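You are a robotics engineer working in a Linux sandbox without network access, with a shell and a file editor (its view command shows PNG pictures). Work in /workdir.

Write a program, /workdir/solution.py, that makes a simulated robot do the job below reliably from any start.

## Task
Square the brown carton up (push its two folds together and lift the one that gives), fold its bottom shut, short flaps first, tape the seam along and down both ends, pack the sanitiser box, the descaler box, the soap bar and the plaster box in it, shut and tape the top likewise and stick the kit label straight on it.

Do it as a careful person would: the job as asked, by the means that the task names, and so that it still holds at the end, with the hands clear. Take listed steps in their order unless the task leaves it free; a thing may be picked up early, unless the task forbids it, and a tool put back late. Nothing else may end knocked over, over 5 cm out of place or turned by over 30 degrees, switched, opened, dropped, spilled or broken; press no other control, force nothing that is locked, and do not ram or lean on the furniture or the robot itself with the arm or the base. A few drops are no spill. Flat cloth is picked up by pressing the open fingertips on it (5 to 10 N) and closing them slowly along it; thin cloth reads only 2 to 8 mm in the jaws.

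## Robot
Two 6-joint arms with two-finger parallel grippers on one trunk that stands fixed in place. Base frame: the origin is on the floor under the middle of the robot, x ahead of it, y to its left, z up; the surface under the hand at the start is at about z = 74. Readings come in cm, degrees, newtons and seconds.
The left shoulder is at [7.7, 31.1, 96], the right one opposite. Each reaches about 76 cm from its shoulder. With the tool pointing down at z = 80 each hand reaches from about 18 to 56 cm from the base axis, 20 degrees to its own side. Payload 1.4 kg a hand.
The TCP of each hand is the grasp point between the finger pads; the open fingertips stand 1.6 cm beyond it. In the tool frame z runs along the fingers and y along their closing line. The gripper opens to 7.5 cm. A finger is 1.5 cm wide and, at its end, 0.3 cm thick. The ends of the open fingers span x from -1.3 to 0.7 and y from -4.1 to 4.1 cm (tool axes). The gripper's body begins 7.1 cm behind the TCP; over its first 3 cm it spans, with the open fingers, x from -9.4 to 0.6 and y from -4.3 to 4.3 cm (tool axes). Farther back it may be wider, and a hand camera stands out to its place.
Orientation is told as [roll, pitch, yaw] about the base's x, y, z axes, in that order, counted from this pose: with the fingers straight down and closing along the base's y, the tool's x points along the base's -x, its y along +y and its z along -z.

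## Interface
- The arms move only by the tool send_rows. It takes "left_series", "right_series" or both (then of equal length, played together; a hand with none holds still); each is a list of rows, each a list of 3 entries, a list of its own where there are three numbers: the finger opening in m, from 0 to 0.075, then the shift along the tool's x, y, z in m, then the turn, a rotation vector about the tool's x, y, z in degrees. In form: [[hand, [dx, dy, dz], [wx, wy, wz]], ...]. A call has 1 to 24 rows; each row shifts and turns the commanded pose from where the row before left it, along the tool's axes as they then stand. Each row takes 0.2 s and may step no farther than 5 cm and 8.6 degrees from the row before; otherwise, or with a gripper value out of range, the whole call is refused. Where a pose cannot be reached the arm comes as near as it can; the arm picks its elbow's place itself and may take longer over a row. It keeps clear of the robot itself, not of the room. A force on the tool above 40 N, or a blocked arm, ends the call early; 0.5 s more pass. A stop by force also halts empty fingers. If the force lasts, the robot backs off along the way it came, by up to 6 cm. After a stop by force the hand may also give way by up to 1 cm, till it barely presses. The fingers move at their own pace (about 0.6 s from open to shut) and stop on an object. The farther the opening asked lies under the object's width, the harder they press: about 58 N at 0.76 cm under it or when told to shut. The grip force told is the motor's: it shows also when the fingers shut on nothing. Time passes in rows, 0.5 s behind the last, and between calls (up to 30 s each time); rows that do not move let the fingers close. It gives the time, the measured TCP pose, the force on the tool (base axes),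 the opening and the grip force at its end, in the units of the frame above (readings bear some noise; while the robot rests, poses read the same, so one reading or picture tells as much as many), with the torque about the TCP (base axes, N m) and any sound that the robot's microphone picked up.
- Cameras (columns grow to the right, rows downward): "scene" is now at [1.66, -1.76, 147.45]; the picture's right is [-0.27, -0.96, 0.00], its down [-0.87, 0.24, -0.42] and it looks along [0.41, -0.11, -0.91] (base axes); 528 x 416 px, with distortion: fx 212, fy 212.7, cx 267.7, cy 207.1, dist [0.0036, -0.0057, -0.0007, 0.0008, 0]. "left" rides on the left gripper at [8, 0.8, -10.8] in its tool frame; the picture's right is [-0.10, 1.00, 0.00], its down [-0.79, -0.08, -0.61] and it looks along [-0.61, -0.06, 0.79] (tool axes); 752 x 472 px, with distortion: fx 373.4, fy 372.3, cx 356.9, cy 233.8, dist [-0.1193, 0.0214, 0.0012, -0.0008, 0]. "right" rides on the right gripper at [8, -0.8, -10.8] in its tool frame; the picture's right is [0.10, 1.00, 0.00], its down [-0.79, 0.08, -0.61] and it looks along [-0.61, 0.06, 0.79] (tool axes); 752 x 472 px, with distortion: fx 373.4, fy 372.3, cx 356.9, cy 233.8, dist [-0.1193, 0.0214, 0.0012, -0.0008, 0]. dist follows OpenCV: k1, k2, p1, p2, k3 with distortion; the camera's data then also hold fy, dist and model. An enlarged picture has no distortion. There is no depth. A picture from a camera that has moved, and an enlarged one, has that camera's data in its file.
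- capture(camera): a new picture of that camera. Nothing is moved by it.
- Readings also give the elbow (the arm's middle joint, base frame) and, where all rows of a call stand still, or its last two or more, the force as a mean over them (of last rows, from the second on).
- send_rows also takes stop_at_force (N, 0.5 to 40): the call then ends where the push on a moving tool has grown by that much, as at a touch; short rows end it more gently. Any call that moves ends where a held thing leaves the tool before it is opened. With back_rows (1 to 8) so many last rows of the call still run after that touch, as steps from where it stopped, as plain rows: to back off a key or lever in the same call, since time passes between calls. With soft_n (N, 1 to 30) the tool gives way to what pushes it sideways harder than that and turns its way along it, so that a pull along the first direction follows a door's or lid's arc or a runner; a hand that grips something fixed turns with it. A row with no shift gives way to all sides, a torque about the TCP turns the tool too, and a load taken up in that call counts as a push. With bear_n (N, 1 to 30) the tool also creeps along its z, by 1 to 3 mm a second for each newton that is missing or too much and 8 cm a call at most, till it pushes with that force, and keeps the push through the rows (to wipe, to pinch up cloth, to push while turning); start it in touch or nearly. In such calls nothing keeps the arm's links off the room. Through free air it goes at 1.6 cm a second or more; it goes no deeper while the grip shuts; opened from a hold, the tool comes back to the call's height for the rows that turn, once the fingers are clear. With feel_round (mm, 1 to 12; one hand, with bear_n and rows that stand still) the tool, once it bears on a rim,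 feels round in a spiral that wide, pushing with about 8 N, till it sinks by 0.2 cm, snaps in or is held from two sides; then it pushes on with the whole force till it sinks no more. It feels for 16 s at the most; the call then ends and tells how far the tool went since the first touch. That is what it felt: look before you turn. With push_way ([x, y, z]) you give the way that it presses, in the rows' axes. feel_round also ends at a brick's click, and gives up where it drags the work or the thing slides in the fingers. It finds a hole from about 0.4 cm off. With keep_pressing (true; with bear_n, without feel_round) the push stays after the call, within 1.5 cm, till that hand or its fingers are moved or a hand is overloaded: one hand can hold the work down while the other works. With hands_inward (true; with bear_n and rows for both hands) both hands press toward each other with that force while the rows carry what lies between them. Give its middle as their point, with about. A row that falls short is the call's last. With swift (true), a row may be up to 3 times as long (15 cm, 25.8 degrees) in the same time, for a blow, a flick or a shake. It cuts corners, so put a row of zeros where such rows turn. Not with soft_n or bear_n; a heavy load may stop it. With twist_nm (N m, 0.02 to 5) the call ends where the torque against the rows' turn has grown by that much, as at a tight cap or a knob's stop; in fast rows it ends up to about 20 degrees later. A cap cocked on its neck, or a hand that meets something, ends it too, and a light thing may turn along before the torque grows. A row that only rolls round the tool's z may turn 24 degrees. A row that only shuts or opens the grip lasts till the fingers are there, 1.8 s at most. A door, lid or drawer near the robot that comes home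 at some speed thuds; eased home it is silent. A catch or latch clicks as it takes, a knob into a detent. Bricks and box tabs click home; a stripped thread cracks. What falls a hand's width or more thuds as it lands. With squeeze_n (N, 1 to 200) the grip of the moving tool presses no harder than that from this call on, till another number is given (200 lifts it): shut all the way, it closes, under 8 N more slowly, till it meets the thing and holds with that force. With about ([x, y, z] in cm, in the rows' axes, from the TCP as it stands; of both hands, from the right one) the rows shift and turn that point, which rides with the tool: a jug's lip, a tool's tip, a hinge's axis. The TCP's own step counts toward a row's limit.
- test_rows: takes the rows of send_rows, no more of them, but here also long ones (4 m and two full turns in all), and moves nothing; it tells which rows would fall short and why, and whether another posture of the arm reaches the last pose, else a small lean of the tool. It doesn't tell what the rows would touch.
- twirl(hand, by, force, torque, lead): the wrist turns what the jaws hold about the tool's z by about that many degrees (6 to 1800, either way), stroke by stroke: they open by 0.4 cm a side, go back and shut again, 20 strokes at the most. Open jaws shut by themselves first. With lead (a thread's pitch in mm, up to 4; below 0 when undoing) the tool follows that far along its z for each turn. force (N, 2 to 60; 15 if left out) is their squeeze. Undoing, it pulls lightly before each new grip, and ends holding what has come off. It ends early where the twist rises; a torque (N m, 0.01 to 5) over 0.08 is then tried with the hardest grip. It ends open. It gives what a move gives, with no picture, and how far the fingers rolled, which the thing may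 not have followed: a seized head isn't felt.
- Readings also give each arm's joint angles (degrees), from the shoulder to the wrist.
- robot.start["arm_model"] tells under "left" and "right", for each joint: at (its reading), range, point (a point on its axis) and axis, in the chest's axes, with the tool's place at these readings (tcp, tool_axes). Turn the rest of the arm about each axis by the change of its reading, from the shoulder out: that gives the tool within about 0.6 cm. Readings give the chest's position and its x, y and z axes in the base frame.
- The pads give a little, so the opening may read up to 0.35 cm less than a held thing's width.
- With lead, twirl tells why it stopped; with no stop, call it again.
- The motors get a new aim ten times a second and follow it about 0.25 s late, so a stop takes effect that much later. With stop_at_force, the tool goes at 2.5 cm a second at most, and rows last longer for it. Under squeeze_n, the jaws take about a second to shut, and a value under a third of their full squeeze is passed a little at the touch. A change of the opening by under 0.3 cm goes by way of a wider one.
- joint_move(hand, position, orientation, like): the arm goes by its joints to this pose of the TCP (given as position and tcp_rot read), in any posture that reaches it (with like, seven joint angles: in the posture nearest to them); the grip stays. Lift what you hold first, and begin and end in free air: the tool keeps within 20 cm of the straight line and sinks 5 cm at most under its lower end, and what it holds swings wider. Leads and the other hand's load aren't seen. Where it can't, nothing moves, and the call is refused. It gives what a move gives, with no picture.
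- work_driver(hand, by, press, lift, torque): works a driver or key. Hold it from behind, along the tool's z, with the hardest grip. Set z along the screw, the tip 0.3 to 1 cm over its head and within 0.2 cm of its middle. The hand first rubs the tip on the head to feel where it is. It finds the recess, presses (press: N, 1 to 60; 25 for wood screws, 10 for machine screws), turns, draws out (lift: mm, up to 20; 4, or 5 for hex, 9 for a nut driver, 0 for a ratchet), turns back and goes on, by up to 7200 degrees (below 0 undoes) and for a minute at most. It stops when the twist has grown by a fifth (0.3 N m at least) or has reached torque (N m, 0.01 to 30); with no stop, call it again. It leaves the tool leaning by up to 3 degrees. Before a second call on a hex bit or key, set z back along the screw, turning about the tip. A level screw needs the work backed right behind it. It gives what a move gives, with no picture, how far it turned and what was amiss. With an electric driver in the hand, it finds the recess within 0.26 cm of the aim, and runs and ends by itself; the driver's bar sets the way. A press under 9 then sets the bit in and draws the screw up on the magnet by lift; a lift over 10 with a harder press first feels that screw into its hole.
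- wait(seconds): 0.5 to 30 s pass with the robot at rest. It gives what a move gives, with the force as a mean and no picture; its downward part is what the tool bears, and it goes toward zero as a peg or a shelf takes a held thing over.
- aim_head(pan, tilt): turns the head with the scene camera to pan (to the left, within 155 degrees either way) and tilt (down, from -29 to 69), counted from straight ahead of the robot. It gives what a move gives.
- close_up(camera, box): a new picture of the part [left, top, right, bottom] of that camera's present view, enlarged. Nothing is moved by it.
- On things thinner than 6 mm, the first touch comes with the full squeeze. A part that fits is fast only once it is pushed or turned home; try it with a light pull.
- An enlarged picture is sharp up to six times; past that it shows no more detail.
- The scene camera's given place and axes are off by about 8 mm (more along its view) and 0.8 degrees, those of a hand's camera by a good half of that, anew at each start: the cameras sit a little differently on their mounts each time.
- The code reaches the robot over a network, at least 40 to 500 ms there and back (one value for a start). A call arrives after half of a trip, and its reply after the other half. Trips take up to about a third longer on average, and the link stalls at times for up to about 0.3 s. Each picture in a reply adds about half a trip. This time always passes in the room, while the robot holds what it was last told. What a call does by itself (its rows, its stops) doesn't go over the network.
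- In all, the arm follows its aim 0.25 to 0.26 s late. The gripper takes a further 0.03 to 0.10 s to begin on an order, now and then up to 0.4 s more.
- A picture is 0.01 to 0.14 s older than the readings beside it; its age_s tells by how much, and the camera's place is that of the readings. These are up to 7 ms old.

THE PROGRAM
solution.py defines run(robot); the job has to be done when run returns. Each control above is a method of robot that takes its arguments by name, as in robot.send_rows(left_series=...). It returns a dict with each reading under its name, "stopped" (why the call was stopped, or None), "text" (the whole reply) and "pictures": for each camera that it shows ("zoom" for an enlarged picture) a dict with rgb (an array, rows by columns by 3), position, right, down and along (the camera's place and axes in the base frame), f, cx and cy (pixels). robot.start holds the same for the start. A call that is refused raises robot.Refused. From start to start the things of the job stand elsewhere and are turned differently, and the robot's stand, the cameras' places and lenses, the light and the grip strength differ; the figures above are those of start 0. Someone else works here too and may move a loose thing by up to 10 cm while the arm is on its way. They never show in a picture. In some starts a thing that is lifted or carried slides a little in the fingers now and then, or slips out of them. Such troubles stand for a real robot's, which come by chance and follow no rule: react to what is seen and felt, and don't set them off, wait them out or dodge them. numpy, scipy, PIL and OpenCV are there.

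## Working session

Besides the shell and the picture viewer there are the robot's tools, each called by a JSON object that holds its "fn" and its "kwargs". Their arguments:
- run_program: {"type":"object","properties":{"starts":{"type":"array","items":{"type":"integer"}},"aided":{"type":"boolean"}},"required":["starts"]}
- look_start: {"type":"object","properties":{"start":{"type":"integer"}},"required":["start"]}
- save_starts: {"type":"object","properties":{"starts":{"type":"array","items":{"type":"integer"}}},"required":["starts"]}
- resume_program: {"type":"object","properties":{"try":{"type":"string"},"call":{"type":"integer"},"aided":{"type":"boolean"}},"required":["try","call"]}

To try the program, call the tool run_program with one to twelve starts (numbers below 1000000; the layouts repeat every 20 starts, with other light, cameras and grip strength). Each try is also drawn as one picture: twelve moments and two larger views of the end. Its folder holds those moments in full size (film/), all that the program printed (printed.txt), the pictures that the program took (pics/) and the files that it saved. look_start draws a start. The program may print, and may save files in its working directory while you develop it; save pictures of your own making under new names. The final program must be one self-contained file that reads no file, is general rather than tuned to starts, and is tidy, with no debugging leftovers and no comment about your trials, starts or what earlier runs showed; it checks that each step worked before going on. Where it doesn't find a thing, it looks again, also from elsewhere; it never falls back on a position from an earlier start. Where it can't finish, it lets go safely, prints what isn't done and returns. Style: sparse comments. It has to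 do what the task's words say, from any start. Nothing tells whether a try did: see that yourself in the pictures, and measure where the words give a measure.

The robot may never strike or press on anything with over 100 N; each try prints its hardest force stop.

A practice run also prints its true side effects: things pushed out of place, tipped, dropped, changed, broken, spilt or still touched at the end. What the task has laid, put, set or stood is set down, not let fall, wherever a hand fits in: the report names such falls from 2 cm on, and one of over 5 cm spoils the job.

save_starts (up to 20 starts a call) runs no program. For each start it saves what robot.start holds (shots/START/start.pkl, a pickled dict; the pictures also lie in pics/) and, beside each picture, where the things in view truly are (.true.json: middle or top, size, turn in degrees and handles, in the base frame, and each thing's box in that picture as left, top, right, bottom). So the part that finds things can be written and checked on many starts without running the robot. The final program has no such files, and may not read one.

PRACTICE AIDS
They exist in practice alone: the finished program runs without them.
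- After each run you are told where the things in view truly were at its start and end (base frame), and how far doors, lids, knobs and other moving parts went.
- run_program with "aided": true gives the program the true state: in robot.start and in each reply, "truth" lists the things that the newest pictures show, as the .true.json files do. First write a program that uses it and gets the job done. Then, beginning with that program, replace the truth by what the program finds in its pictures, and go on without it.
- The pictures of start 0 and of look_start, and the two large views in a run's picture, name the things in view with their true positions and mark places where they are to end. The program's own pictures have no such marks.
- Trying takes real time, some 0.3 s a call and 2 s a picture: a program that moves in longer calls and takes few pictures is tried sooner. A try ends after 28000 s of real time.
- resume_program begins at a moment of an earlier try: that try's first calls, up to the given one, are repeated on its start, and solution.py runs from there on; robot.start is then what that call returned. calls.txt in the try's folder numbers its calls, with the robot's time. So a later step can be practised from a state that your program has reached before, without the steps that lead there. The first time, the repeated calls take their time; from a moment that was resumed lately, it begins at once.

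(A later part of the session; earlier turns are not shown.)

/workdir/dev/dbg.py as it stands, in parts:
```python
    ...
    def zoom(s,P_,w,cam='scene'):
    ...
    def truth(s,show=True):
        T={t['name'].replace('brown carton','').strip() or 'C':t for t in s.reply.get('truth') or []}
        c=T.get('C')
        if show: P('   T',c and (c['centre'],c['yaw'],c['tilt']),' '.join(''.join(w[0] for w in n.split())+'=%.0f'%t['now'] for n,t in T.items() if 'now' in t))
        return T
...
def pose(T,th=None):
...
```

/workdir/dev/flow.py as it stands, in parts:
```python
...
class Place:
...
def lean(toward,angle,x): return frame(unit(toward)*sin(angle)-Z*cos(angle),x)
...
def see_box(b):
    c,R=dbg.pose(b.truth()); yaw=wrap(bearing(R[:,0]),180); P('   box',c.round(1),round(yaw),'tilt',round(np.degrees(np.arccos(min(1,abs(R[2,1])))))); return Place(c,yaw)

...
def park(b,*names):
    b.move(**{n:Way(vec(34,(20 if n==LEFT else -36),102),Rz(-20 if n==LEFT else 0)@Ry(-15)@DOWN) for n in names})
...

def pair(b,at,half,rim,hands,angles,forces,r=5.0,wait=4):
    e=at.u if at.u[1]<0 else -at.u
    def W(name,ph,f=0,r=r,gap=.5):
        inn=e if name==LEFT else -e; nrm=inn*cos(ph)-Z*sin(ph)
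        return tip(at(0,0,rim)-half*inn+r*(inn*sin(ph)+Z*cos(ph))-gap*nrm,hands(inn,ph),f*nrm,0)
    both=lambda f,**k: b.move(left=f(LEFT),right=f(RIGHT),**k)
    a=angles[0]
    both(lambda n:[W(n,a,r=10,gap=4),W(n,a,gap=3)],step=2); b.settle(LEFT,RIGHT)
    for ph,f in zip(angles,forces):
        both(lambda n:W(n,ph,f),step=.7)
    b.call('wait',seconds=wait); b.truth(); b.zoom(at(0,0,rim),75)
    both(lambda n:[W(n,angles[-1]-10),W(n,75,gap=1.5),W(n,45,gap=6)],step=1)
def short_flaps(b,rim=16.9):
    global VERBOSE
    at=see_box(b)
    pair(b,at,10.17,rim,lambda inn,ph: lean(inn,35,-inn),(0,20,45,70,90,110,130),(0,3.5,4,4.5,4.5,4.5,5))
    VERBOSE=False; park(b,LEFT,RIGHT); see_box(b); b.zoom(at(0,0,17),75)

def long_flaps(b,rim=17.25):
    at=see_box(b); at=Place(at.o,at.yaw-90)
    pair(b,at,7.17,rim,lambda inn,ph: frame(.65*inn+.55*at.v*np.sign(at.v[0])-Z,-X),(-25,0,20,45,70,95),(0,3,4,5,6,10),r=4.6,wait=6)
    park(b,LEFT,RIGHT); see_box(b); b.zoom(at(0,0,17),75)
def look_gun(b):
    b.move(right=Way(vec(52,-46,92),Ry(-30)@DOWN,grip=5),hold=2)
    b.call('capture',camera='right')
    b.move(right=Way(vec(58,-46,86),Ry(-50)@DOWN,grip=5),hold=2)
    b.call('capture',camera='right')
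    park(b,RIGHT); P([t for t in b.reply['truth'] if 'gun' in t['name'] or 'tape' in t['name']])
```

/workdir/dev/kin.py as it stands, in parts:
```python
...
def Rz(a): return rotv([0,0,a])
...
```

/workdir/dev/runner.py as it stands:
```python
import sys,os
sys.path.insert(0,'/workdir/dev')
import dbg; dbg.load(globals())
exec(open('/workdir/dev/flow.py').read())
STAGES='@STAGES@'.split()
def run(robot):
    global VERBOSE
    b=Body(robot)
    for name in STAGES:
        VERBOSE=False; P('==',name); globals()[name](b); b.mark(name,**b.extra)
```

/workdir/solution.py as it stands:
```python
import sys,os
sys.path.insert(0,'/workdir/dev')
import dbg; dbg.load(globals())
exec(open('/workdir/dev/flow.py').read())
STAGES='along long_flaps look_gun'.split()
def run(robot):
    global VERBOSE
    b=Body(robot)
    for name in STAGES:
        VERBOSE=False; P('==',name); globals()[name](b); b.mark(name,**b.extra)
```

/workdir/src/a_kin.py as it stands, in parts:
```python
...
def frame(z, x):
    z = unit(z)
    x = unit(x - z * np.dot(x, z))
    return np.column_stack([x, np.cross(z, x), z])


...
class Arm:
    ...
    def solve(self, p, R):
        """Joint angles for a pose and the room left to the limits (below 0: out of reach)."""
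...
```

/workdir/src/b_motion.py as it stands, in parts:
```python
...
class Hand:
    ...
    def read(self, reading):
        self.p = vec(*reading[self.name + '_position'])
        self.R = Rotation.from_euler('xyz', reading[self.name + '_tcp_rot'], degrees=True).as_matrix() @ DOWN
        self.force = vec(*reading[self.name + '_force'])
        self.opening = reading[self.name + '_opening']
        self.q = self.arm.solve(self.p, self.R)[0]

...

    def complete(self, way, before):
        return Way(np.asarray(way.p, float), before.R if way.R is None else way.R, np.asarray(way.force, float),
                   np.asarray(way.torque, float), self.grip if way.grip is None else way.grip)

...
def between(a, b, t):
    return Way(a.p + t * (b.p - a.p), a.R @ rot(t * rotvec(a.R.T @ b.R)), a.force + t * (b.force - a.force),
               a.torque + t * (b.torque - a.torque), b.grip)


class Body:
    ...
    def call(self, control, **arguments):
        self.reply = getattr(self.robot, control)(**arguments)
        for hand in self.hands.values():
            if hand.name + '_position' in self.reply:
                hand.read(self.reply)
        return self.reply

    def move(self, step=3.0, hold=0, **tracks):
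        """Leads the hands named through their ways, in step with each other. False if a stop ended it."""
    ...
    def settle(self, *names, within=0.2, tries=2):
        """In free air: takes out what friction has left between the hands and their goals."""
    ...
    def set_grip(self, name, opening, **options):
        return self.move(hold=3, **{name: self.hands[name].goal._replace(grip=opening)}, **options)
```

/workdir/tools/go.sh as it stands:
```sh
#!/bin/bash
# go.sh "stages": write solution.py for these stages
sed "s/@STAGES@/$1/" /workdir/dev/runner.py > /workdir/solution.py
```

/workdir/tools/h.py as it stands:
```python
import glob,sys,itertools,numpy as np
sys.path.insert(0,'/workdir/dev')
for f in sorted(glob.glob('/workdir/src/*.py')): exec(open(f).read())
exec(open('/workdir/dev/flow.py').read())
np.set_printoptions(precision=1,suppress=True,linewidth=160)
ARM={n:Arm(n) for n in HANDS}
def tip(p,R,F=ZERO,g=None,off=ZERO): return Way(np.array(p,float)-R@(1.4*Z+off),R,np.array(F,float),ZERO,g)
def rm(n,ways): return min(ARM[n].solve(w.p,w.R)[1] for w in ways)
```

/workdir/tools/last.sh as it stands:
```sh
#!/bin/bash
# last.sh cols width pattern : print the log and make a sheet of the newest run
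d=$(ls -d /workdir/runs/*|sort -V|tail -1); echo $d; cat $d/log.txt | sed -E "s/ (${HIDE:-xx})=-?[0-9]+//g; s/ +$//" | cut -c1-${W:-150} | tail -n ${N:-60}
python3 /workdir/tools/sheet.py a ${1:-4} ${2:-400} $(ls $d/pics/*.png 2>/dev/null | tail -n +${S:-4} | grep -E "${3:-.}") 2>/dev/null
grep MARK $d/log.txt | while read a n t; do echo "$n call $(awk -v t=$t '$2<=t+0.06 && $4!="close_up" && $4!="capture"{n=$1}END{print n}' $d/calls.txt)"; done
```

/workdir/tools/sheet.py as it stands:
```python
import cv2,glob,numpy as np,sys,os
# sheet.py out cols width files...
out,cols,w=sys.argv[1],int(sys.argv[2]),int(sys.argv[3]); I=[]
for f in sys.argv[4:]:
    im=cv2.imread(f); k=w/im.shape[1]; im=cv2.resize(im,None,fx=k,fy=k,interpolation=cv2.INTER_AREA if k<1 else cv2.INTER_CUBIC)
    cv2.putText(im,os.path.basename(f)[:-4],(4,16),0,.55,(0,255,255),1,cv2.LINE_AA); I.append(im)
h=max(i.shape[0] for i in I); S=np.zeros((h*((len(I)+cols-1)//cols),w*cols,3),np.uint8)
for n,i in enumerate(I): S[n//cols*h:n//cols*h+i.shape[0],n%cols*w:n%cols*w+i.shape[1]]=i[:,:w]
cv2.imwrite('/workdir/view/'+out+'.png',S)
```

{"fn": "resume_program", "kwargs": {"try": "053_start2", "call": 65, "aided": true}}

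```text
start 2: the program ran to its end; ended at 206 s after 31 calls; force stops 0; side effects: none; picture: runs/054_start2/film.png
truly, at the start (base frame, cm): brown carton middle [46.9, -7.4, 74.2], turned -81.0 degrees; sanitiser box middle [36.3, 16.4, 76.6], turned 75.0 degrees; brown carton inside top [42.5, -8.2, 81.3], turned -81.0 degrees; descaler box middle [38.9, 28.1, 76.3], turned 80.0 degrees; soap bar middle [44.5, 14.5, 76.1], turned 75.0 degrees; plaster box middle [47.1, 26.3, 76.2], turned 80.0 degrees; kit label middle [57.5, 16.2, 81.5], turned -77.0 degrees; brown carton left bottom flap middle [38.2, -5.8, 74.8], turned to 0.0 degrees (shut 90.0, open 0.0); brown carton front bottom flap middle [38.4, -8.9, 74.2], turned to 0.0 degrees (shut 90.0, open 0.0); brown carton left wall middle [46.4, -4.5, 74.8], turned to 2.0 degrees (shut 90.0, open 0.0); brown carton back bottom flap middle [40.7, -22.7, 75.1], turned to 0.0 degrees (shut 90.0, open 0.0); brown carton back wall middle [49.2, -21.2, 75.1], turned to 178.0 degrees (shut 90.0, open 0.0); brown carton left top flap middle [54.5, -3.1, 74.8], turned to 0.0 degrees (shut 90.0, open 0.0); stores board middle [41.7, 21.3, 74.4], turned 77.0 degrees; brown carton front top flap middle [55.4, -6.0, 74.2], turned to 0.0 degrees (shut 90.0, open 0.0); brown carton back top flap middle [57.7, -19.8, 75.1], turned to 0.0 degrees (shut 90.0, open 0.0)
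truly, at the end (base frame, cm): brown carton middle [40.1, -13.3, 86.1], turned 167.0 degrees; sanitiser box middle [36.3, 16.4, 76.6], turned 75.0 degrees; brown carton inside top [38.4, -20.3, 90.6], turned 167.0 degrees; descaler box middle [38.9, 28.1, 76.3], turned 80.0 degrees; soap bar middle [44.5, 14.5, 76.1], turned 75.0 degrees; plaster box middle [47.1, 26.3, 76.2], turned 80.0 degrees; kit label middle [57.5, 16.2, 81.5], turned -77.0 degrees; brown carton back bottom flap middle [36.9, -24.4, 93.4], turned to 52.6 degrees (shut 90.0, open 0.0); brown carton back wall middle [36.3, -27.2, 86.1], turned to 92.2 degrees (shut 90.0, open 0.0); brown carton right bottom flap middle [31.7, -18.8, 90.9], turned to 88.5 degrees (shut 90.0, open 0.0); brown carton left bottom flap middle [44.7, -21.6, 91.0], turned to 86.7 degrees (shut 90.0, open 0.0); brown carton front bottom flap middle [40.0, -13.4, 94.8], turned to 1.5 degrees (shut 90.0, open 0.0); brown carton right wall middle [28.3, -17.9, 86.1], turned to 87.8 degrees (shut 90.0, open 0.0); brown carton left wall middle [48.1, -22.6, 86.1], turned to 87.8 degrees (shut 90.0, open 0.0); brown carton back top flap middle [36.3, -27.1, 77.5], turned to 0.5 degrees (shut 90.0, open 0.0); stores board middle [41.7, 21.3, 74.4], turned 77.0 degrees
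truly, parts that move: brown carton left bottom flap turns from 90 (shut) to 0 (open) degrees: 0 at the start, 0 to 147.4 on the way, 86.7 at the end; brown carton front bottom flap turns from 90 (shut) to 0 (open) degrees: 0 at the start, -2.1 to 8.6 on the way, 1.5 at the end; brown carton left wall turns from 90 (shut) to 0 (open) degrees: 2 at the start, 2 to 89.6 on the way, 87.8 at the end; brown carton back bottom flap turns from 90 (shut) to 0 (open) degrees: 0 at the start, -23.2 to 90.4 on the way, 52.6 at the end; brown carton back wall turns from 90 (shut) to 0 (open) degrees: 178 at the start, 90.4 to 178 on the way, 92.2 at the end; brown carton left top flap turns from 90 (shut) to 0 (open) degrees: 0 at the start, 0 to 0.1 on the way, 0.1 at the end; brown carton front top flap turns from 90 (shut) to 0 (open) degrees: 0 at the start, -5.2 to 0.9 on the way, -1.4 at the end; brown carton back top flap turns from 90 (shut) to 0 (open) degrees: 0 at the start, -0.2 to 10.6 on the way, 0.5 at the end
```

```bash
cd /workdir && S=1 W=400 HIDE="bw|.tf" tools/last.sh 2 700
```

```text
/workdir/runs/054_start2
resumed /workdir/runs/053_start2/states.pkl
== along
   T ([34.8, -11.9, 86.1], -91.0, 90) rbf=86 rw=87 fbf=-1 lw=87 lbf=87 bbf=-23
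   carry right 7 1 8
   T ([34.8, -11.9, 86.1], -91.0, 90) fbf=-1 lbf=87 rbf=86 lw=87 rw=87 bbf=-23
   T ([34.6, -11.9, 86.1], -92.0, 90) fbf=-1 lbf=87 rbf=86 lw=87 rw=87 bbf=-23
   T ([41.8, -10.0, 87.9], 166.0, 91) fbf=-2 lbf=87 rbf=86 lw=87 rw=87 bbf=-23
   T ([41.6, -10.2, 86.3], 165.0, 90) fbf=-1 lbf=87 rbf=86 lw=87 rw=87 bbf=-23
   T ([41.5, -10.1, 86.1], 165.0, 90) bbf=-23 rbf=86 lbf=87 rw=87 lw=87 fbf=-1
   box [ 39.3 -17.   86.1] -16 tilt 0
MARK along 171.9
== long_flaps
   T ([41.5, -10.1, 86.1], 165.0, 90) bbf=-23 rbf=86 lbf=87 rw=87 lw=87 fbf=-1
   box [ 39.3 -17.   86.1] -16 tilt 0
   T ([41.1, -11.7, 86.1], 164.0, 90) bbf=90 fbf=2 rbf=90 lbf=90 rw=88 lw=88
   T ([40.1, -13.3, 86.1], 167.0, 90) bbf=53 rbf=88 lbf=87 fbf=2 rw=88 lw=88
   box [ 38.2 -20.3  86.1] -14 tilt 0
MARK long_flaps 198.3
== look_gun
[]
MARK look_gun 205.9
along call 76
long_flaps call 90
look_gun call 96
```

View /workdir/view/a.png

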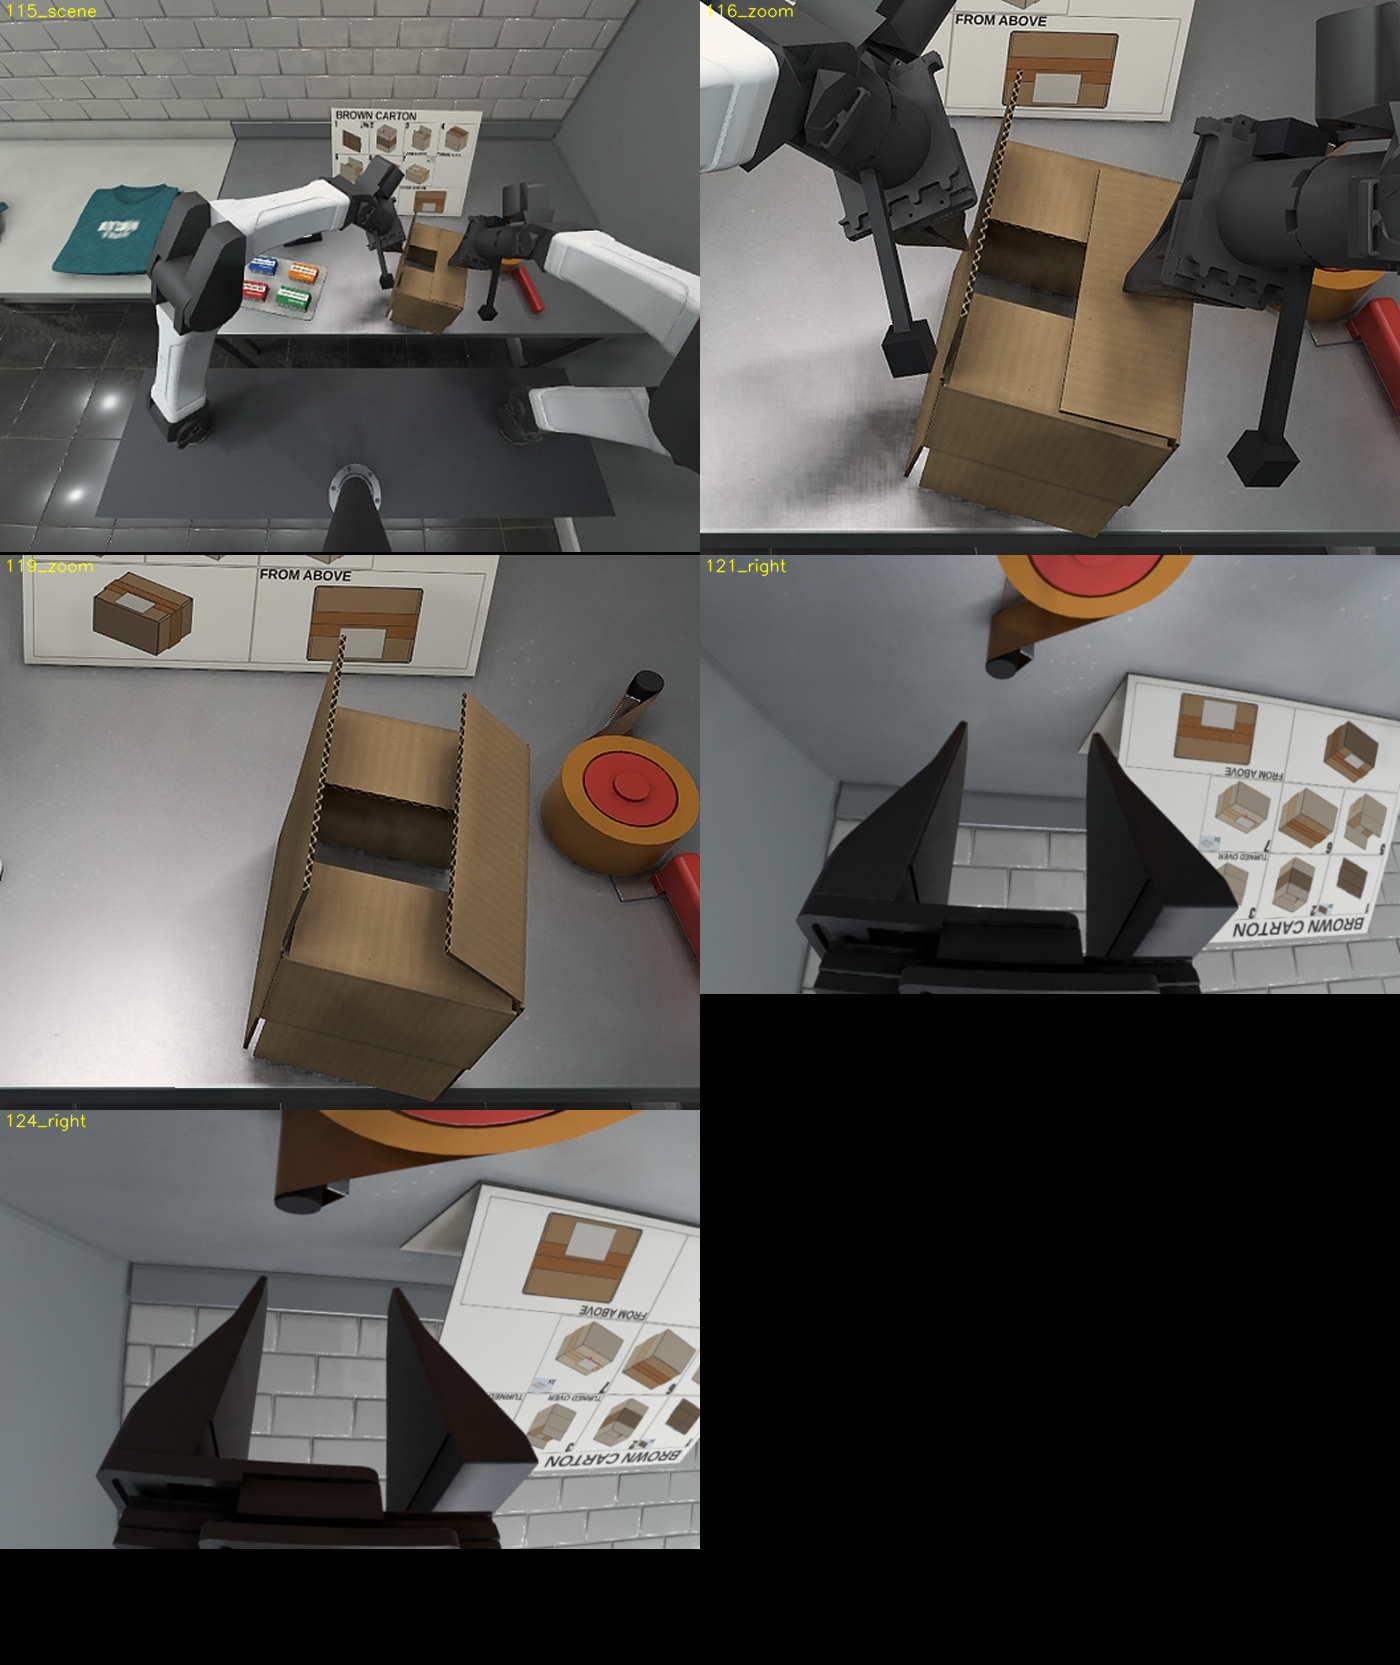

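```bash
cd /workdir && cat > tools/s3.py <<'E'
exec(open('/workdir/tools/h.py').read())
def G(c,az,a,z,gam,t,gu=1.5):
    e=Rz(az)@X; m=Rz(90)@e; u=e*cos(gam)-Z*sin(gam); v=Z*cos(gam)+e*sin(gam)
    roller=vec(*c,0)+a*e+z*Z; p=roller-(23.3-gu)*u+3.2*v
    return Way(p,frame(m*cos(t)+u*sin(t),-u))
path=((13,-3,98),(11.6,-3,98),(11.6,0,98),(10,1.3,98),(0,1.3,98),(-10,1.3,100),(-17,1.3,105),(-16,-3,110))
for xc in 38,41,44,47:
  res=[]
  for t,yc,az in itertools.product((0,8,15,22,30,38),(-27,-22,-17,-12),(-50,-40,-30,-20,-10,0,10)):
    r=[rm(RIGHT,[G((xc,yc),az,a,top+z,g,t) for a,z,g in path]) for top in (91.6,84.8)]
    res.append((round(min(r)),t,yc,az,[round(x) for x in r]))
  print(xc,sorted(res)[::-1][:8])
for a,z,g in path:
    w=G((40,-18),-15,a,91.6+z,g,22); print(a,g,w.p,*ARM[RIGHT].solve(w.p,w.R))
E
python3 tools/s3.py
```

```text
38 [(2, 8, -17, -10, [2, 2]), (1, 15, -27, -30, [1, 11]), (-3, 15, -22, -20, [-3, 12]), (-3, 8, -22, -20, [-3, -3]), (-8, 8, -27, -30, [-8, -8]), (-9, 22, -27, -30, [-9, 9]), (-11, 38, -22, -30, [-11, -9]), (-11, 38, -27, -40, [-11, -11])]
41 [(-3, 15, -27, -30, [-3, -3]), (-7, 8, -17, -10, [-7, -4]), (-14, 22, -12, -10, [-14, -14]), (-14, 15, -22, -20, [-14, 5]), (-15, 30, -17, -20, [-15, -11]), (-16, 30, -22, -30, [-16, -16]), (-17, 30, -12, -10, [-17, -7]), (-17, 22, -27, -30, [-17, 6])]
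44 [(-11, 15, -22, -20, [-11, -2]), (-13, 15, -27, -30, [-13, -13]), (-13, 8, -17, -10, [-13, -8]), (-14, 22, -27, -30, [-14, -1]), (-16, 38, -22, -30, [-16, -12]), (-16, 30, -17, -20, [-16, -11]), (-17, 38, -27, -40, [-17, -17]), (-18, 30, -22, -30, [-18, -18])]
47 [(-19, 38, -27, -40, [-19, -19]), (-19, 30, -22, -30, [-19, -19]), (-19, 22, -27, -30, [-19, -9]), (-20, 15, -22, -20, [-20, -11]), (-20, 15, -27, -30, [-20, -20]), (-21, 22, -17, -20, [-21, -21]), (-23, 8, -17, -10, [-23, -15]), (-25, 38, -22, -30, [-25, -13])]
13 98 [ 58.5 -23.  109.7] [-11.2  63.8  13.8 100.9  21.8 100.3] -12.909099513773114
11.6 98 [ 57.2 -22.6 109.7] [-11.   56.4  27.3  94.4  21.8 100.6] -6.3974362516230485
11.6 98 [ 57.2 -22.6 112.7] [-11.   60.2  13.8 104.2  21.8 100.6] -16.24482668098635
10 98 [ 55.7 -22.2 114. ] [-10.9  58.   13.8 106.   21.8 101. ] -18.04653145710249
0 98 [ 46.  -19.6 114. ] [ -9.8  19.1  78.9  77.1  21.9 104. ] 10.93314960894834
-10 100 [ 37.  -17.2 113.8] [ -8.   -2.  103.9  70.7  21.8 108.7] 9.2654171388549
-17 105 [ 32.  -15.9 113.1] [ -6.5 -12.7 114.7  71.4  21.4 113.2] 4.814249141091949
-16 110 [ 34.7 -16.6 108. ] [ -7.4  -3.2 118.4  65.7  20.6 110.5] 7.4552068530359605
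```

```bash
cd /workdir && cat > tools/s3.py <<'E'
exec(open('/workdir/tools/h.py').read())
def G(c,az,a,z,gam,t,gu=3,sx=-1):
    e=Rz(az)@X; m=Rz(90)@e; u=e*cos(gam)-Z*sin(gam); v=Z*cos(gam)+e*sin(gam)
    roller=vec(*c,0)+a*e+z*Z; p=roller-(23.3-gu)*u+3.2*v
    return Way(p,frame(m*cos(t)+u*sin(t),sx*u))
path=((12.5,-3,95),(11.6,-3,95),(11.6,-.5,90),(10,1.3,75),(0,1.3,80),(-10,1.3,95),(-17,1.3,100),(-16,-4,105))
for sx in -1,1:
 for xc in 35,38,41,44,47:
  res=[]
  for t,yc,az in itertools.product((0,8,15,22,30,38,45),(-27,-22,-17,-12,-7),(-100,-90,-80,-70,-60,-50,-40,-30,-25,-20,-15,-10,-5,0,10)):
    r=[rm(RIGHT,[G((xc,yc),az,a,top+z,g,t,sx=sx) for a,z,g in path]) for top in (91.6,84.8)]
    res.append((round(min(r)),t,yc,az,round(r[1])))
  print(sx,xc,sorted(res)[::-1][:7])
for a,z,g in path:
    w=G((40,-22),-20,a,91.6+z,g,15); print(a,g,w.p,*ARM[RIGHT].solve(w.p,w.R))
E
python3 tools/s3.py
```

```text
-1 35 [(11, 15, -17, -10, 13), (6, 8, -12, 0, 6), (6, 8, -17, -10, 6), (6, 8, -22, -20, 6), (5, 22, -17, -10, 20), (5, 15, -12, 0, 13), (5, 8, -27, -30, 6)]
-1 38 [(12, 15, -22, -20, 12), (9, 15, -27, -30, 9), (8, 22, -27, -30, 14), (7, 15, -17, -10, 13), (5, 22, -22, -20, 16), (4, 8, -12, 0, 6), (2, 30, -17, -15, 2)]
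-1 41 [(6, 8, -27, -25, 6), (4, 22, -27, -30, 4), (3, 15, -22, -20, 3), (0, 22, -22, -20, 10), (-3, 15, -27, -25, 12), (-4, 30, -22, -25, -4), (-4, 30, -27, -30, 7)]
-1 44 [(-2, 8, -27, -25, -2), (-3, 22, -27, -30, -3), (-3, 15, -22, -20, -3), (-7, 30, -22, -25, -6), (-7, 22, -17, -15, -5), (-8, 22, -22, -20, 3), (-9, 15, -27, -25, 4)]
-1 47 [(-8, 22, -27, -30, -8), (-10, 15, -22, -20, -8), (-13, 15, -27, -25, -5), (-13, 8, -17, -10, -12), (-14, 30, -22, -25, -8), (-15, 38, -22, -30, -15), (-15, 30, -17, -20, -13)]
1 35 [(43, 30, -7, -70, 43), (42, 30, -7, -60, 42), (40, 38, -12, -60, 44), (39, 38, -7, -50, 48), (39, 38, -7, -60, 50), (39, 30, -7, -50, 39), (38, 38, -12, -50, 43)]
1 38 [(45, 30, -7, -60, 45), (44, 30, -7, -70, 48), (43, 30, -7, -50, 43), (42, 30, -12, -70, 42), (42, 30, -12, -80, 42), (40, 38, -12, -60, 48), (40, 38, -17, -70, 44)]
1 41 [(46, 30, -7, -60, 49), (46, 30, -12, -70, 46), (44, 22, -7, -70, 44), (43, 30, -12, -60, 43), (43, 30, -12, -80, 47), (43, 30, -17, -80, 43), (42, 30, -17, -90, 42)]
1 44 [(48, 22, -7, -70, 50), (47, 30, -17, -80, 48), (46, 30, -22, -90, 46), (46, 30, -27, -100, 46), (46, 22, -7, -60, 46), (45, 30, -12, -70, 50), (45, 30, -17, -70, 45)]
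1 47 [(48, 15, -7, -70, 48), (47, 30, -27, -90, 48), (47, 22, -12, -70, 47), (45, 30, -22, -80, 49), (45, 22, -12, -80, 49), (45, 22, -17, -80, 45), (44, 22, -7, -60, 51)]
12.5 95 [ 56.4 -28.  108.5] [-17.6  46.1  53.9  76.1  15.   99.2] 10.526644359983862
11.6 95 [ 55.6 -27.7 108.5] [-17.6  43.2  59.   73.8  15.   99.4] 12.97955156515826
11.6 90 [ 53.9 -27.1 111.4] [-17.5  36.4  64.   70.3  15.2  99.6] 13.204169951891046
10 75 [ 47.4 -24.7 113.3] [-17.   14.9  92.2  47.8  16.  100.5] 14.027475027086666
0 80 [ 39.6 -21.9 113.4] [-16.2  -2.5 111.1  48.2  16.1 103.7] 14.103006497694025
-10 95 [ 35.3 -20.3 112.8] [-15.4  -9.7 117.8  59.9  15.3 107.5] 10.478065087336333
-17 100 [ 30.3 -18.5 112.3] [-14.2 -21.7 127.6  62.2  15.1 112.6] 5.3849713880596966
-16 105 [ 32.8 -19.4 106.4] [-14.9 -10.5 133.2  52.8  14.5 110.1] 7.900222999657913
```

```bash
cd /workdir && cat > tools/s4.py <<'E'
exec(open('/workdir/tools/s3.py').read().split('path=')[0])
path=((13,-3,100),(11.6,-3,100),(11.6,-.5,100),(10,1.3,90),(0,1.3,85),(-10,1.3,95),(-17,1.3,100),(-16,-4,110))
print('tape x=+u: rows az, cols xc 36 40 44 47 (best t)')
for yc in -10,-16:
  for az in -20,-30,-40,-50,-60:
    print(yc,az,[max((round(min(rm(RIGHT,[G((xc,yc),az,a,top+z,g,t,sx=1) for a,z,g in path]) for top in (91.6,84.8))),t) for t in (0,10,20,30,40)) for xc in (36,40,44,47)])
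print('short pair right hand; offset of lean direction')
for az in -50,-60,-70:
  e=Rz(az)@X
  for off,l in (0,35),(-20,35),(-40,35),(-40,45),(0,20):
    d=Rz(off)@-e; R=lean(d,l,e)
    print(az,off,l,[[round(rm(RIGHT,[tip(vec(xc,yc,z)+a*e,R) for a,z in ((13,98),(10,96),(5,91),(6,87.5))])) for xc in (36,40,44,47)] for yc in (-10,-16)])
E
python3 tools/s4.py
```

```text
tape x=+u: rows az, cols xc 36 40 44 47 (best t)
-10 -20 [(17, 10), (17, 10), (15, 0), (12, 0)]
-10 -30 [(27, 20), (23, 10), (22, 10), (23, 0)]
-10 -40 [(26, 30), (32, 20), (29, 10), (28, 10)]
-10 -50 [(35, 30), (31, 20), (35, 20), (34, 10)]
-10 -60 [(36, 40), (41, 30), (38, 20), (41, 20)]
-16 -20 [(11, 10), (10, 10), (9, 0), (9, 0)]
-16 -30 [(20, 20), (16, 10), (16, 10), (16, 0)]
-16 -40 [(23, 20), (25, 20), (24, 10), (24, 0)]
-16 -50 [(32, 30), (27, 20), (30, 20), (30, 10)]
-16 -60 [(31, 30), (36, 30), (33, 20), (36, 20)]
short pair right hand; offset of lean direction
-50 0 35 [[-30, -38, -37, -38], [-34, -42, -40, -38]]
-50 -20 35 [[-15, -17, -29, -28], [-25, -25, -33, -32]]
-50 -40 35 [[-13, -14, -14, -14], [-25, -24, -24, -23]]
-50 -40 45 [[-23, -23, -23, -23], [-37, -36, -34, -33]]
-50 0 20 [[-12, -31, -29, -27], [-14, -27, -31, -29]]
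-60 0 35 [[-16, -31, -34, -33], [-22, -40, -38, -36]]
-60 -20 35 [[-5, -5, -12, -24], [-17, -16, -20, -28]]
-60 -40 35 [[-2, -2, -3, -3], [-15, -14, -13, -13]]
-60 -40 45 [[-11, -11, -10, -10], [-26, -24, -22, -21]]
-60 0 20 [[-5, -13, -27, -26], [-8, -15, -30, -28]]
-70 0 35 [[-6, -13, -31, -30], [-13, -19, -35, -34]]
-70 -20 35 [[6, 6, 4, -2], [-7, -6, -5, -11]]
-70 -40 35 [[10, 9, 9, 9], [-4, -3, -2, -1]]
-70 -40 45 [[2, 3, 3, 3], [-14, -12, -10, -9]]
-70 0 20 [[1, -4, -14, -25], [-2, -7, -16, -27]]
```

```bash
cd /workdir
python3 - <<'E'
s=open('/workdir/dev/flow.py').read()
a=s.index('def pair('); e=s.index('def short_flaps')
s=s[:a]+'''def pair(b,at,half,rim,hands,angles,forces,r=5.0,wait=4):
    e=at.u if at.u[1]<0 else -at.u
    inn={LEFT:e,RIGHT:-e}; more={LEFT:0,RIGHT:0}
    nrm=lambda n,ph: inn[n]*cos(ph)-Z*sin(ph)
    def W(n,ph,f=0,r=r,gap=.5):
        return tip(at(0,0,rim)-half*inn[n]+r*(inn[n]*sin(ph)+Z*cos(ph))-gap*nrm(n,ph),hands(inn[n],ph),f*nrm(n,ph),0)
    both=lambda f,**k: b.move(left=f(LEFT),right=f(RIGHT),**k)
    a=angles[0]
    both(lambda n:[W(n,a,r=10,gap=4),W(n,a,gap=3)],step=2); b.settle(LEFT,RIGHT)
    for ph,f in zip(angles,forces):
        for k in range(3):
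            both(lambda n:W(n,ph,f+more[n]),step=.7)
            lag={n:(b.hands[n].goal.p-b.hands[n].p)@nrm(n,ph) for n in HANDS}
            if f:
                for n in HANDS: more[n]=np.clip(more[n]+1.5*lag[n],-3,5)
            if max(lag.values())<.7: break
        if VERBOSE is None: P('   ',ph,k,np.array(list(lag.values())),np.array(list(more.values()))); b.truth()
    b.call('wait',seconds=wait); b.truth()
    both(lambda n:[W(n,angles[-1]-10),W(n,75,gap=1.5),W(n,45,gap=6)],step=1)
'''+s[e:]
a=s.index('def long_flaps(')
s=s[:a]+'''def long_flaps(b,rim=17.25):
    global VERBOSE
    at=see_box(b); at=Place(at.o,at.yaw-90); VERBOSE=None
    pair(b,at,7.17,rim,lambda inn,ph: frame(.8*inn+.55*at.v*np.sign(at.v[0])-Z,-X),(-25,0,15,30,50,70,88),(0,3,6,7,7,7,9),r=5.3,wait=6)
    park(b,LEFT,RIGHT); see_box(b)
TILT=15; GU=3
def gun_way(roller,e,gam,F=ZERO,grip=None):
    m=Rz(90)@e; u=e*cos(gam)-Z*sin(gam); v=Z*cos(gam)+e*sin(gam)
    arm=(23.3-GU)*u-3.2*v
    return Way(roller-arm,frame(m*cos(TILT)+u*sin(TILT),-u),F+4.5*Z,np.cross(arm,F)+np.cross(7*u,4.5*Z),grip)
def take_gun(b):
    at=Place((47.4,-44.4),8); R=frame(-Z*cos(TILT)+at.u*sin(TILT),-at.u)
    b.move(right=[Way(at(GU,0,14),R,grip=5),Way(at(GU,0,8),R)]); b.settle(RIGHT)
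    b.move(right=Way(at(GU,0,2.2),R),step=1.5); b.settle(RIGHT); b.set_grip(RIGHT,0); P(b.right.opening)
    b.move(right=Way(at(GU-4,0,22),R,4.5*Z,np.cross(7*at.u,4.5*Z)),step=2,hold=2)
def hold(b,top=17.6):
    at=see_box(b); b.extra={'at':(at.o,at.yaw)}
    d=Rz(-25)@at.u; R=lean(d,45,-d)
    H=lambda z,f=0,g=4: tip(at(-4,0,top+z),R,-f*Z,g)
    b.move(left=[H(10),H(6)]); b.settle(LEFT)
    b.move(left=[H(3,3),H(0,12),H(0,16)],step=1,hold=2); b.truth()
def aim(b,top=17.6):
    at=Place(*b.extra['at'])
    b.move(right=[gun_way(at(10,-13,top-4),at.u,80),gun_way(at(13,-10,top-3),at.u,97),gun_way(at(13.5,0,top-3),at.u,97)],step=2); b.settle(RIGHT)
    b.zoom(at(6,0,25),90); b.call('capture',camera='right'); b.call('capture',camera='left'); b.truth()
    b.call('capture',camera='scene'); P([t for t in b.reply['truth'] if 'gun' in t['name'] or 'tape' in t['name']],at(13.5,0,top-3))
'''
open('/workdir/dev/flow.py','w').write(s)
E
tools/go.sh "long_flaps take_gun hold aim" && BOX=39.3,-17,86.2,-16,-1 python3 tools/dry.py runs/054_start2/along.pkl 2>&1 | tail -1
```

```text
<run_path>.Trouble: the right hand cannot reach [ 46. -42.  99.]
```

```bash
cd /workdir && python3 - <<'E'
s=open('/workdir/src/b_motion.py').read()
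s=s.replace('''    def complete(self, way, before):''','''    def swing(self, *ways):
        """Ways that lead through the given ones by even turns of the joints."""
        out, last = [], self.goal
        for way in ways:
            way = self.complete(way, last)
            a, b = (self.arm.solve(w.p, w.R)[0] for w in (last, way))
            count = 1 + int(abs(b - a).max() / 10)
            for k in range(1, count):
                p, R = self.arm.pose(a + (b - a) * k / count)
                out.append(between(last, way, k / count)._replace(p=p, R=R))
            out.append(way)
            last = way
        return out

    def complete(self, way, before):''')
open('/workdir/src/b_motion.py','w').write(s)
s=open('/workdir/dev/flow.py').read()
s=s.replace("    b.move(right=[gun_way(at(10,-13,top-4),at.u,80),gun_way(at(13,-10,top-3),at.u,97),gun_way(at(13.5,0,top-3),at.u,97)],step=2); b.settle(RIGHT)",
"""    ws=b.right.swing(gun_way(at(13,-10,top-3),at.u,90),gun_way(at(13.5,0,top-3),at.u,97))
    for w in ws: P('  roller',(w.p+w.R@vec(-20,-3.2,5)).round(),round(b.right.arm.solve(w.p,w.R)[1]))
    b.move(right=ws,step=2); b.settle(RIGHT)""")
open('/workdir/dev/flow.py','w').write(s)
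E
BOX=39.3,-17,86.2,-16,-1 python3 tools/dry.py runs/054_start2/along.pkl 2>&1 | tail -1; grep roller /tmp/dry/log.txt
```

```text
<run_path>.Trouble: the right hand cannot reach [ 51. -31. 108.]
  roller [ 67. -45.  95.] 16
  roller [ 66. -45.  93.] 12
  roller [ 65. -45.  92.] 8
  roller [ 63. -44.  90.] 4
  roller [ 61. -43.  88.] -1
  roller [ 58. -41.  87.] -5
  roller [ 56. -39.  86.] -9
  roller [ 53. -36.  86.] -13
  roller [ 51. -34.  87.] -17
  roller [ 49. -31.  88.] -22
  roller [ 50. -29.  88.] -13
  roller [ 50. -27.  88.] -4
  roller [ 51. -25.  88.] 5
  roller [ 52. -23.  88.] 10
  roller [ 52. -21.  88.] 7
```

```bash
cd /workdir && sed -i "s/ws=b.right.swing(gun_way(at(13,-10,top-3),at.u,90),/ws=b.right.swing(gun_way(at(17,0,top+1),at.u,70),/" dev/flow.py && BOX=39.3,-17,86.2,-16,-1 python3 tools/dry.py runs/054_start2/along.pkl 2>&1 | tail -1; grep roller /tmp/dry/log.txt | tr -d '\n'
```

```text
dry ok
  roller [ 68. -45.  97.] 21  roller [ 68. -46.  98.] 22  roller [ 69. -46.  98.] 23  roller [ 68. -45.  97.] 24  roller [ 68. -45.  97.] 25  roller [ 68. -44.  96.] 27  roller [ 67. -42.  95.] 28  roller [ 66. -40.  94.] 29  roller [ 65. -38.  93.] 30  roller [ 64. -35.  92.] 32  roller [ 62. -32.  92.] 30  roller [ 60. -29.  92.] 25  roller [ 58. -25.  92.] 19  roller [ 56. -22.  92.] 9  roller [ 55. -22.  91.] 9  roller [ 54. -22.  90.] 8  roller [ 53. -21.  89.] 8  roller [ 52. -21.  88.] 7
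```

{"fn": "resume_program", "kwargs": {"try": "054_start2", "call": 76, "aided": true}}

```text
start 2: the program crashed; ended at 221 s after 25 calls; force stops 0; side effects: kit carton back bottom is still touched; kit gun is still touched; kit carton front bottom is still touched; picture: runs/055_start2/film.png
truly, at the start (base frame, cm): brown carton middle [46.9, -7.4, 74.2], turned -81.0 degrees; sanitiser box middle [36.3, 16.4, 76.6], turned 75.0 degrees; brown carton inside top [42.5, -8.2, 81.3], turned -81.0 degrees; descaler box middle [38.9, 28.1, 76.3], turned 80.0 degrees; soap bar middle [44.5, 14.5, 76.1], turned 75.0 degrees; plaster box middle [47.1, 26.3, 76.2], turned 80.0 degrees; kit label middle [57.5, 16.2, 81.5], turned -77.0 degrees; brown carton left bottom flap middle [38.2, -5.8, 74.8], turned to 0.0 degrees (shut 90.0, open 0.0); brown carton front bottom flap middle [38.4, -8.9, 74.2], turned to 0.0 degrees (shut 90.0, open 0.0); brown carton left wall middle [46.4, -4.5, 74.8], turned to 2.0 degrees (shut 90.0, open 0.0); brown carton back bottom flap middle [40.7, -22.7, 75.1], turned to 0.0 degrees (shut 90.0, open 0.0); brown carton back wall middle [49.2, -21.2, 75.1], turned to 178.0 degrees (shut 90.0, open 0.0); brown carton left top flap middle [54.5, -3.1, 74.8], turned to 0.0 degrees (shut 90.0, open 0.0); stores board middle [41.7, 21.3, 74.4], turned 77.0 degrees; brown carton front top flap middle [55.4, -6.0, 74.2], turned to 0.0 degrees (shut 90.0, open 0.0); brown carton back top flap middle [57.7, -19.8, 75.1], turned to 0.0 degrees (shut 90.0, open 0.0)
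truly, at the end (base frame, cm): brown carton middle [40.0, -15.1, 86.1], turned 166.0 degrees; kit label middle [57.5, 16.2, 81.5], turned -77.0 degrees; brown carton right bottom flap middle [31.5, -20.5, 90.8], turned to 90.0 degrees (shut 90.0, open 0.0); red tape gun middle [43.9, -45.5, 91.8], turned 4.0 degrees; brown carton back bottom flap middle [36.7, -25.4, 91.2], turned to 90.3 degrees (shut 90.0, open 0.0); brown carton right wall middle [28.1, -19.4, 86.1], turned to 87.2 degrees (shut 90.0, open 0.0); brown carton front bottom flap middle [40.0, -15.1, 94.8], turned to 0.5 degrees (shut 90.0, open 0.0); brown carton back wall middle [35.8, -28.8, 86.1], turned to 92.8 degrees (shut 90.0, open 0.0); brown carton left bottom flap middle [44.4, -23.5, 90.8], turned to 90.1 degrees (shut 90.0, open 0.0); brown carton right top flap middle [28.1, -19.4, 77.9], turned to 0.6 degrees (shut 90.0, open 0.0); brown carton left wall middle [47.8, -24.5, 86.1], turned to 87.2 degrees (shut 90.0, open 0.0); brown carton front top flap middle [40.1, -14.9, 77.5], turned to -2.8 degrees (shut 90.0, open 0.0); brown carton back top flap middle [35.9, -28.6, 77.5], turned to 4.4 degrees (shut 90.0, open 0.0); brown carton left top flap middle [47.8, -24.5, 77.9], turned to 0.1 degrees (shut 90.0, open 0.0); carton leaflet middle [77.4, -14.3, 87.3], turned -92.0 degrees
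truly, parts that move: brown carton left bottom flap turns from 90 (shut) to 0 (open) degrees: 0 at the start, 0 to 90.2 on the way, 90.1 at the end; brown carton front bottom flap turns from 90 (shut) to 0 (open) degrees: 0 at the start, -1.9 to 11.3 on the way, 0.5 at the end; brown carton left wall turns from 90 (shut) to 0 (open) degrees: 2 at the start, 2 to 88.5 on the way, 87.2 at the end; brown carton back bottom flap turns from 90 (shut) to 0 (open) degrees: 0 at the start, -22.7 to 90.4 on the way, 90.3 at the end; brown carton back wall turns from 90 (shut) to 0 (open) degrees: 178 at the start, 91.5 to 178 on the way, 92.8 at the end; brown carton left top flap turns from 90 (shut) to 0 (open) degrees: 0 at the start, 0 to 0.1 on the way, 0.1 at the end; brown carton front top flap turns from 90 (shut) to 0 (open) degrees: 0 at the start, -3.1 to 0.3 on the way, -2.8 at the end; brown carton back top flap turns from 90 (shut) to 0 (open) degrees: 0 at the start, 0 to 6.8 on the way, 4.4 at the end
Traceback (most recent call last):
  File "solution.py", line 10, in run
    VERBOSE=False; P('==',name); globals()[name](b); b.mark(name,**b.extra)
                                 ~~~~~~~~~~~~~~~^^^
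  File "<string>", line 147, in aim
  File "/workdir/src/b_motion.py", line 101, in move
    return self.play({name: self.hands[name].commands(ways + ways[-1:] * hold) for name, ways in dense.items()},
                            ~~~~~~~~~~~~~~~~~~~~~~~~~^^^^^^^^^^^^^^^^^^^^^^^^^
  File "/workdir/src/b_motion.py", line 53, in commands
    raise Trouble(f'the {self.name} hand cannot reach {way.p.round()}')
<run_path>.Trouble: the right hand cannot reach [ 56. -27. 108.]
```

```bash
cd /workdir && S=2 W=500 HIDE="bw|.tf|.w|[lr]bf" tools/last.sh 2 480
```

```text
/workdir/runs/055_start2
resumed /workdir/runs/054_start2/states.pkl
== long_flaps
   T ([41.6, -10.1, 86.1], 166.0, 90) bbf=-23 fbf=-1
   box [ 39.5 -17.   86.1] -15 tilt 0
    -25 0 [ 0.12 -0.01] [0 0]
   T ([41.6, -10.1, 86.1], 166.0, 90) bbf=-23 fbf=-1
    0 0 [ 0.05 -0.04] [ 0.07 -0.05]
   T ([41.6, -9.8, 86.1], 166.0, 89) fbf=5 bbf=-8
    15 0 [-0.26  0.02] [-0.32 -0.02]
   T ([41.3, -10.9, 86.1], 164.0, 89) fbf=10 bbf=20
    30 0 [ 0.02 -0.09] [-0.28 -0.15]
   T ([41.2, -11.1, 86.1], 163.0, 90) fbf=11 bbf=38
    50 0 [-1.01 -0.41] [-1.8  -0.76]
   T ([41.2, -11.6, 86.1], 163.0, 90) bbf=63 fbf=2
    70 0 [-1.03 -1.09] [-3.   -2.39]
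   T ([41.1, -12.7, 86.1], 162.0, 90) bbf=88 fbf=2
    88 0 [-0.47 -0.32] [-3.   -2.86]
   T ([41.1, -12.9, 86.1], 162.0, 90) fbf=2 bbf=90
   T ([41.1, -12.9, 86.1], 162.0, 90) fbf=2 bbf=90
   T ([40.1, -14.9, 86.1], 166.0, 90) bbf=52 fbf=2
   box [ 38.  -21.7  86.1] -15 tilt 0
MARK long_flaps 198.7
== take_gun
2.73
MARK take_gun 211.6
== hold
   T ([40.1, -14.9, 86.1], 166.0, 90) bbf=52 fbf=2
   box [ 38.  -21.7  86.1] -16 tilt 0
   T ([40.0, -15.1, 86.1], 166.0, 90) bbf=90 fbf=0
MARK hold 220.7
== aim
  roller [ 68. -45.  97.] 20
  roller [ 68. -45.  97.] 21
  roller [ 67. -45.  96.] 21
  roller [ 67. -45.  96.] 22
  roller [ 66. -44.  95.] 23
  roller [ 65. -43.  94.] 23
  roller [ 64. -41.  93.] 24
  roller [ 62. -39.  92.] 24
  roller [ 61. -36.  91.] 25
  roller [ 59. -33.  91.] 24
  roller [ 57. -30.  91.] 18
  roller [ 54. -27.  92.] 13
  roller [ 54. -27.  91.] 13
  roller [ 54. -26.  91.] 12
  roller [ 53. -26.  90.] 5
  roller [ 52. -26.  89.] -3
  roller [ 51. -26.  88.] -11
long_flaps call 89
take_gun call 97
hold call 101
```

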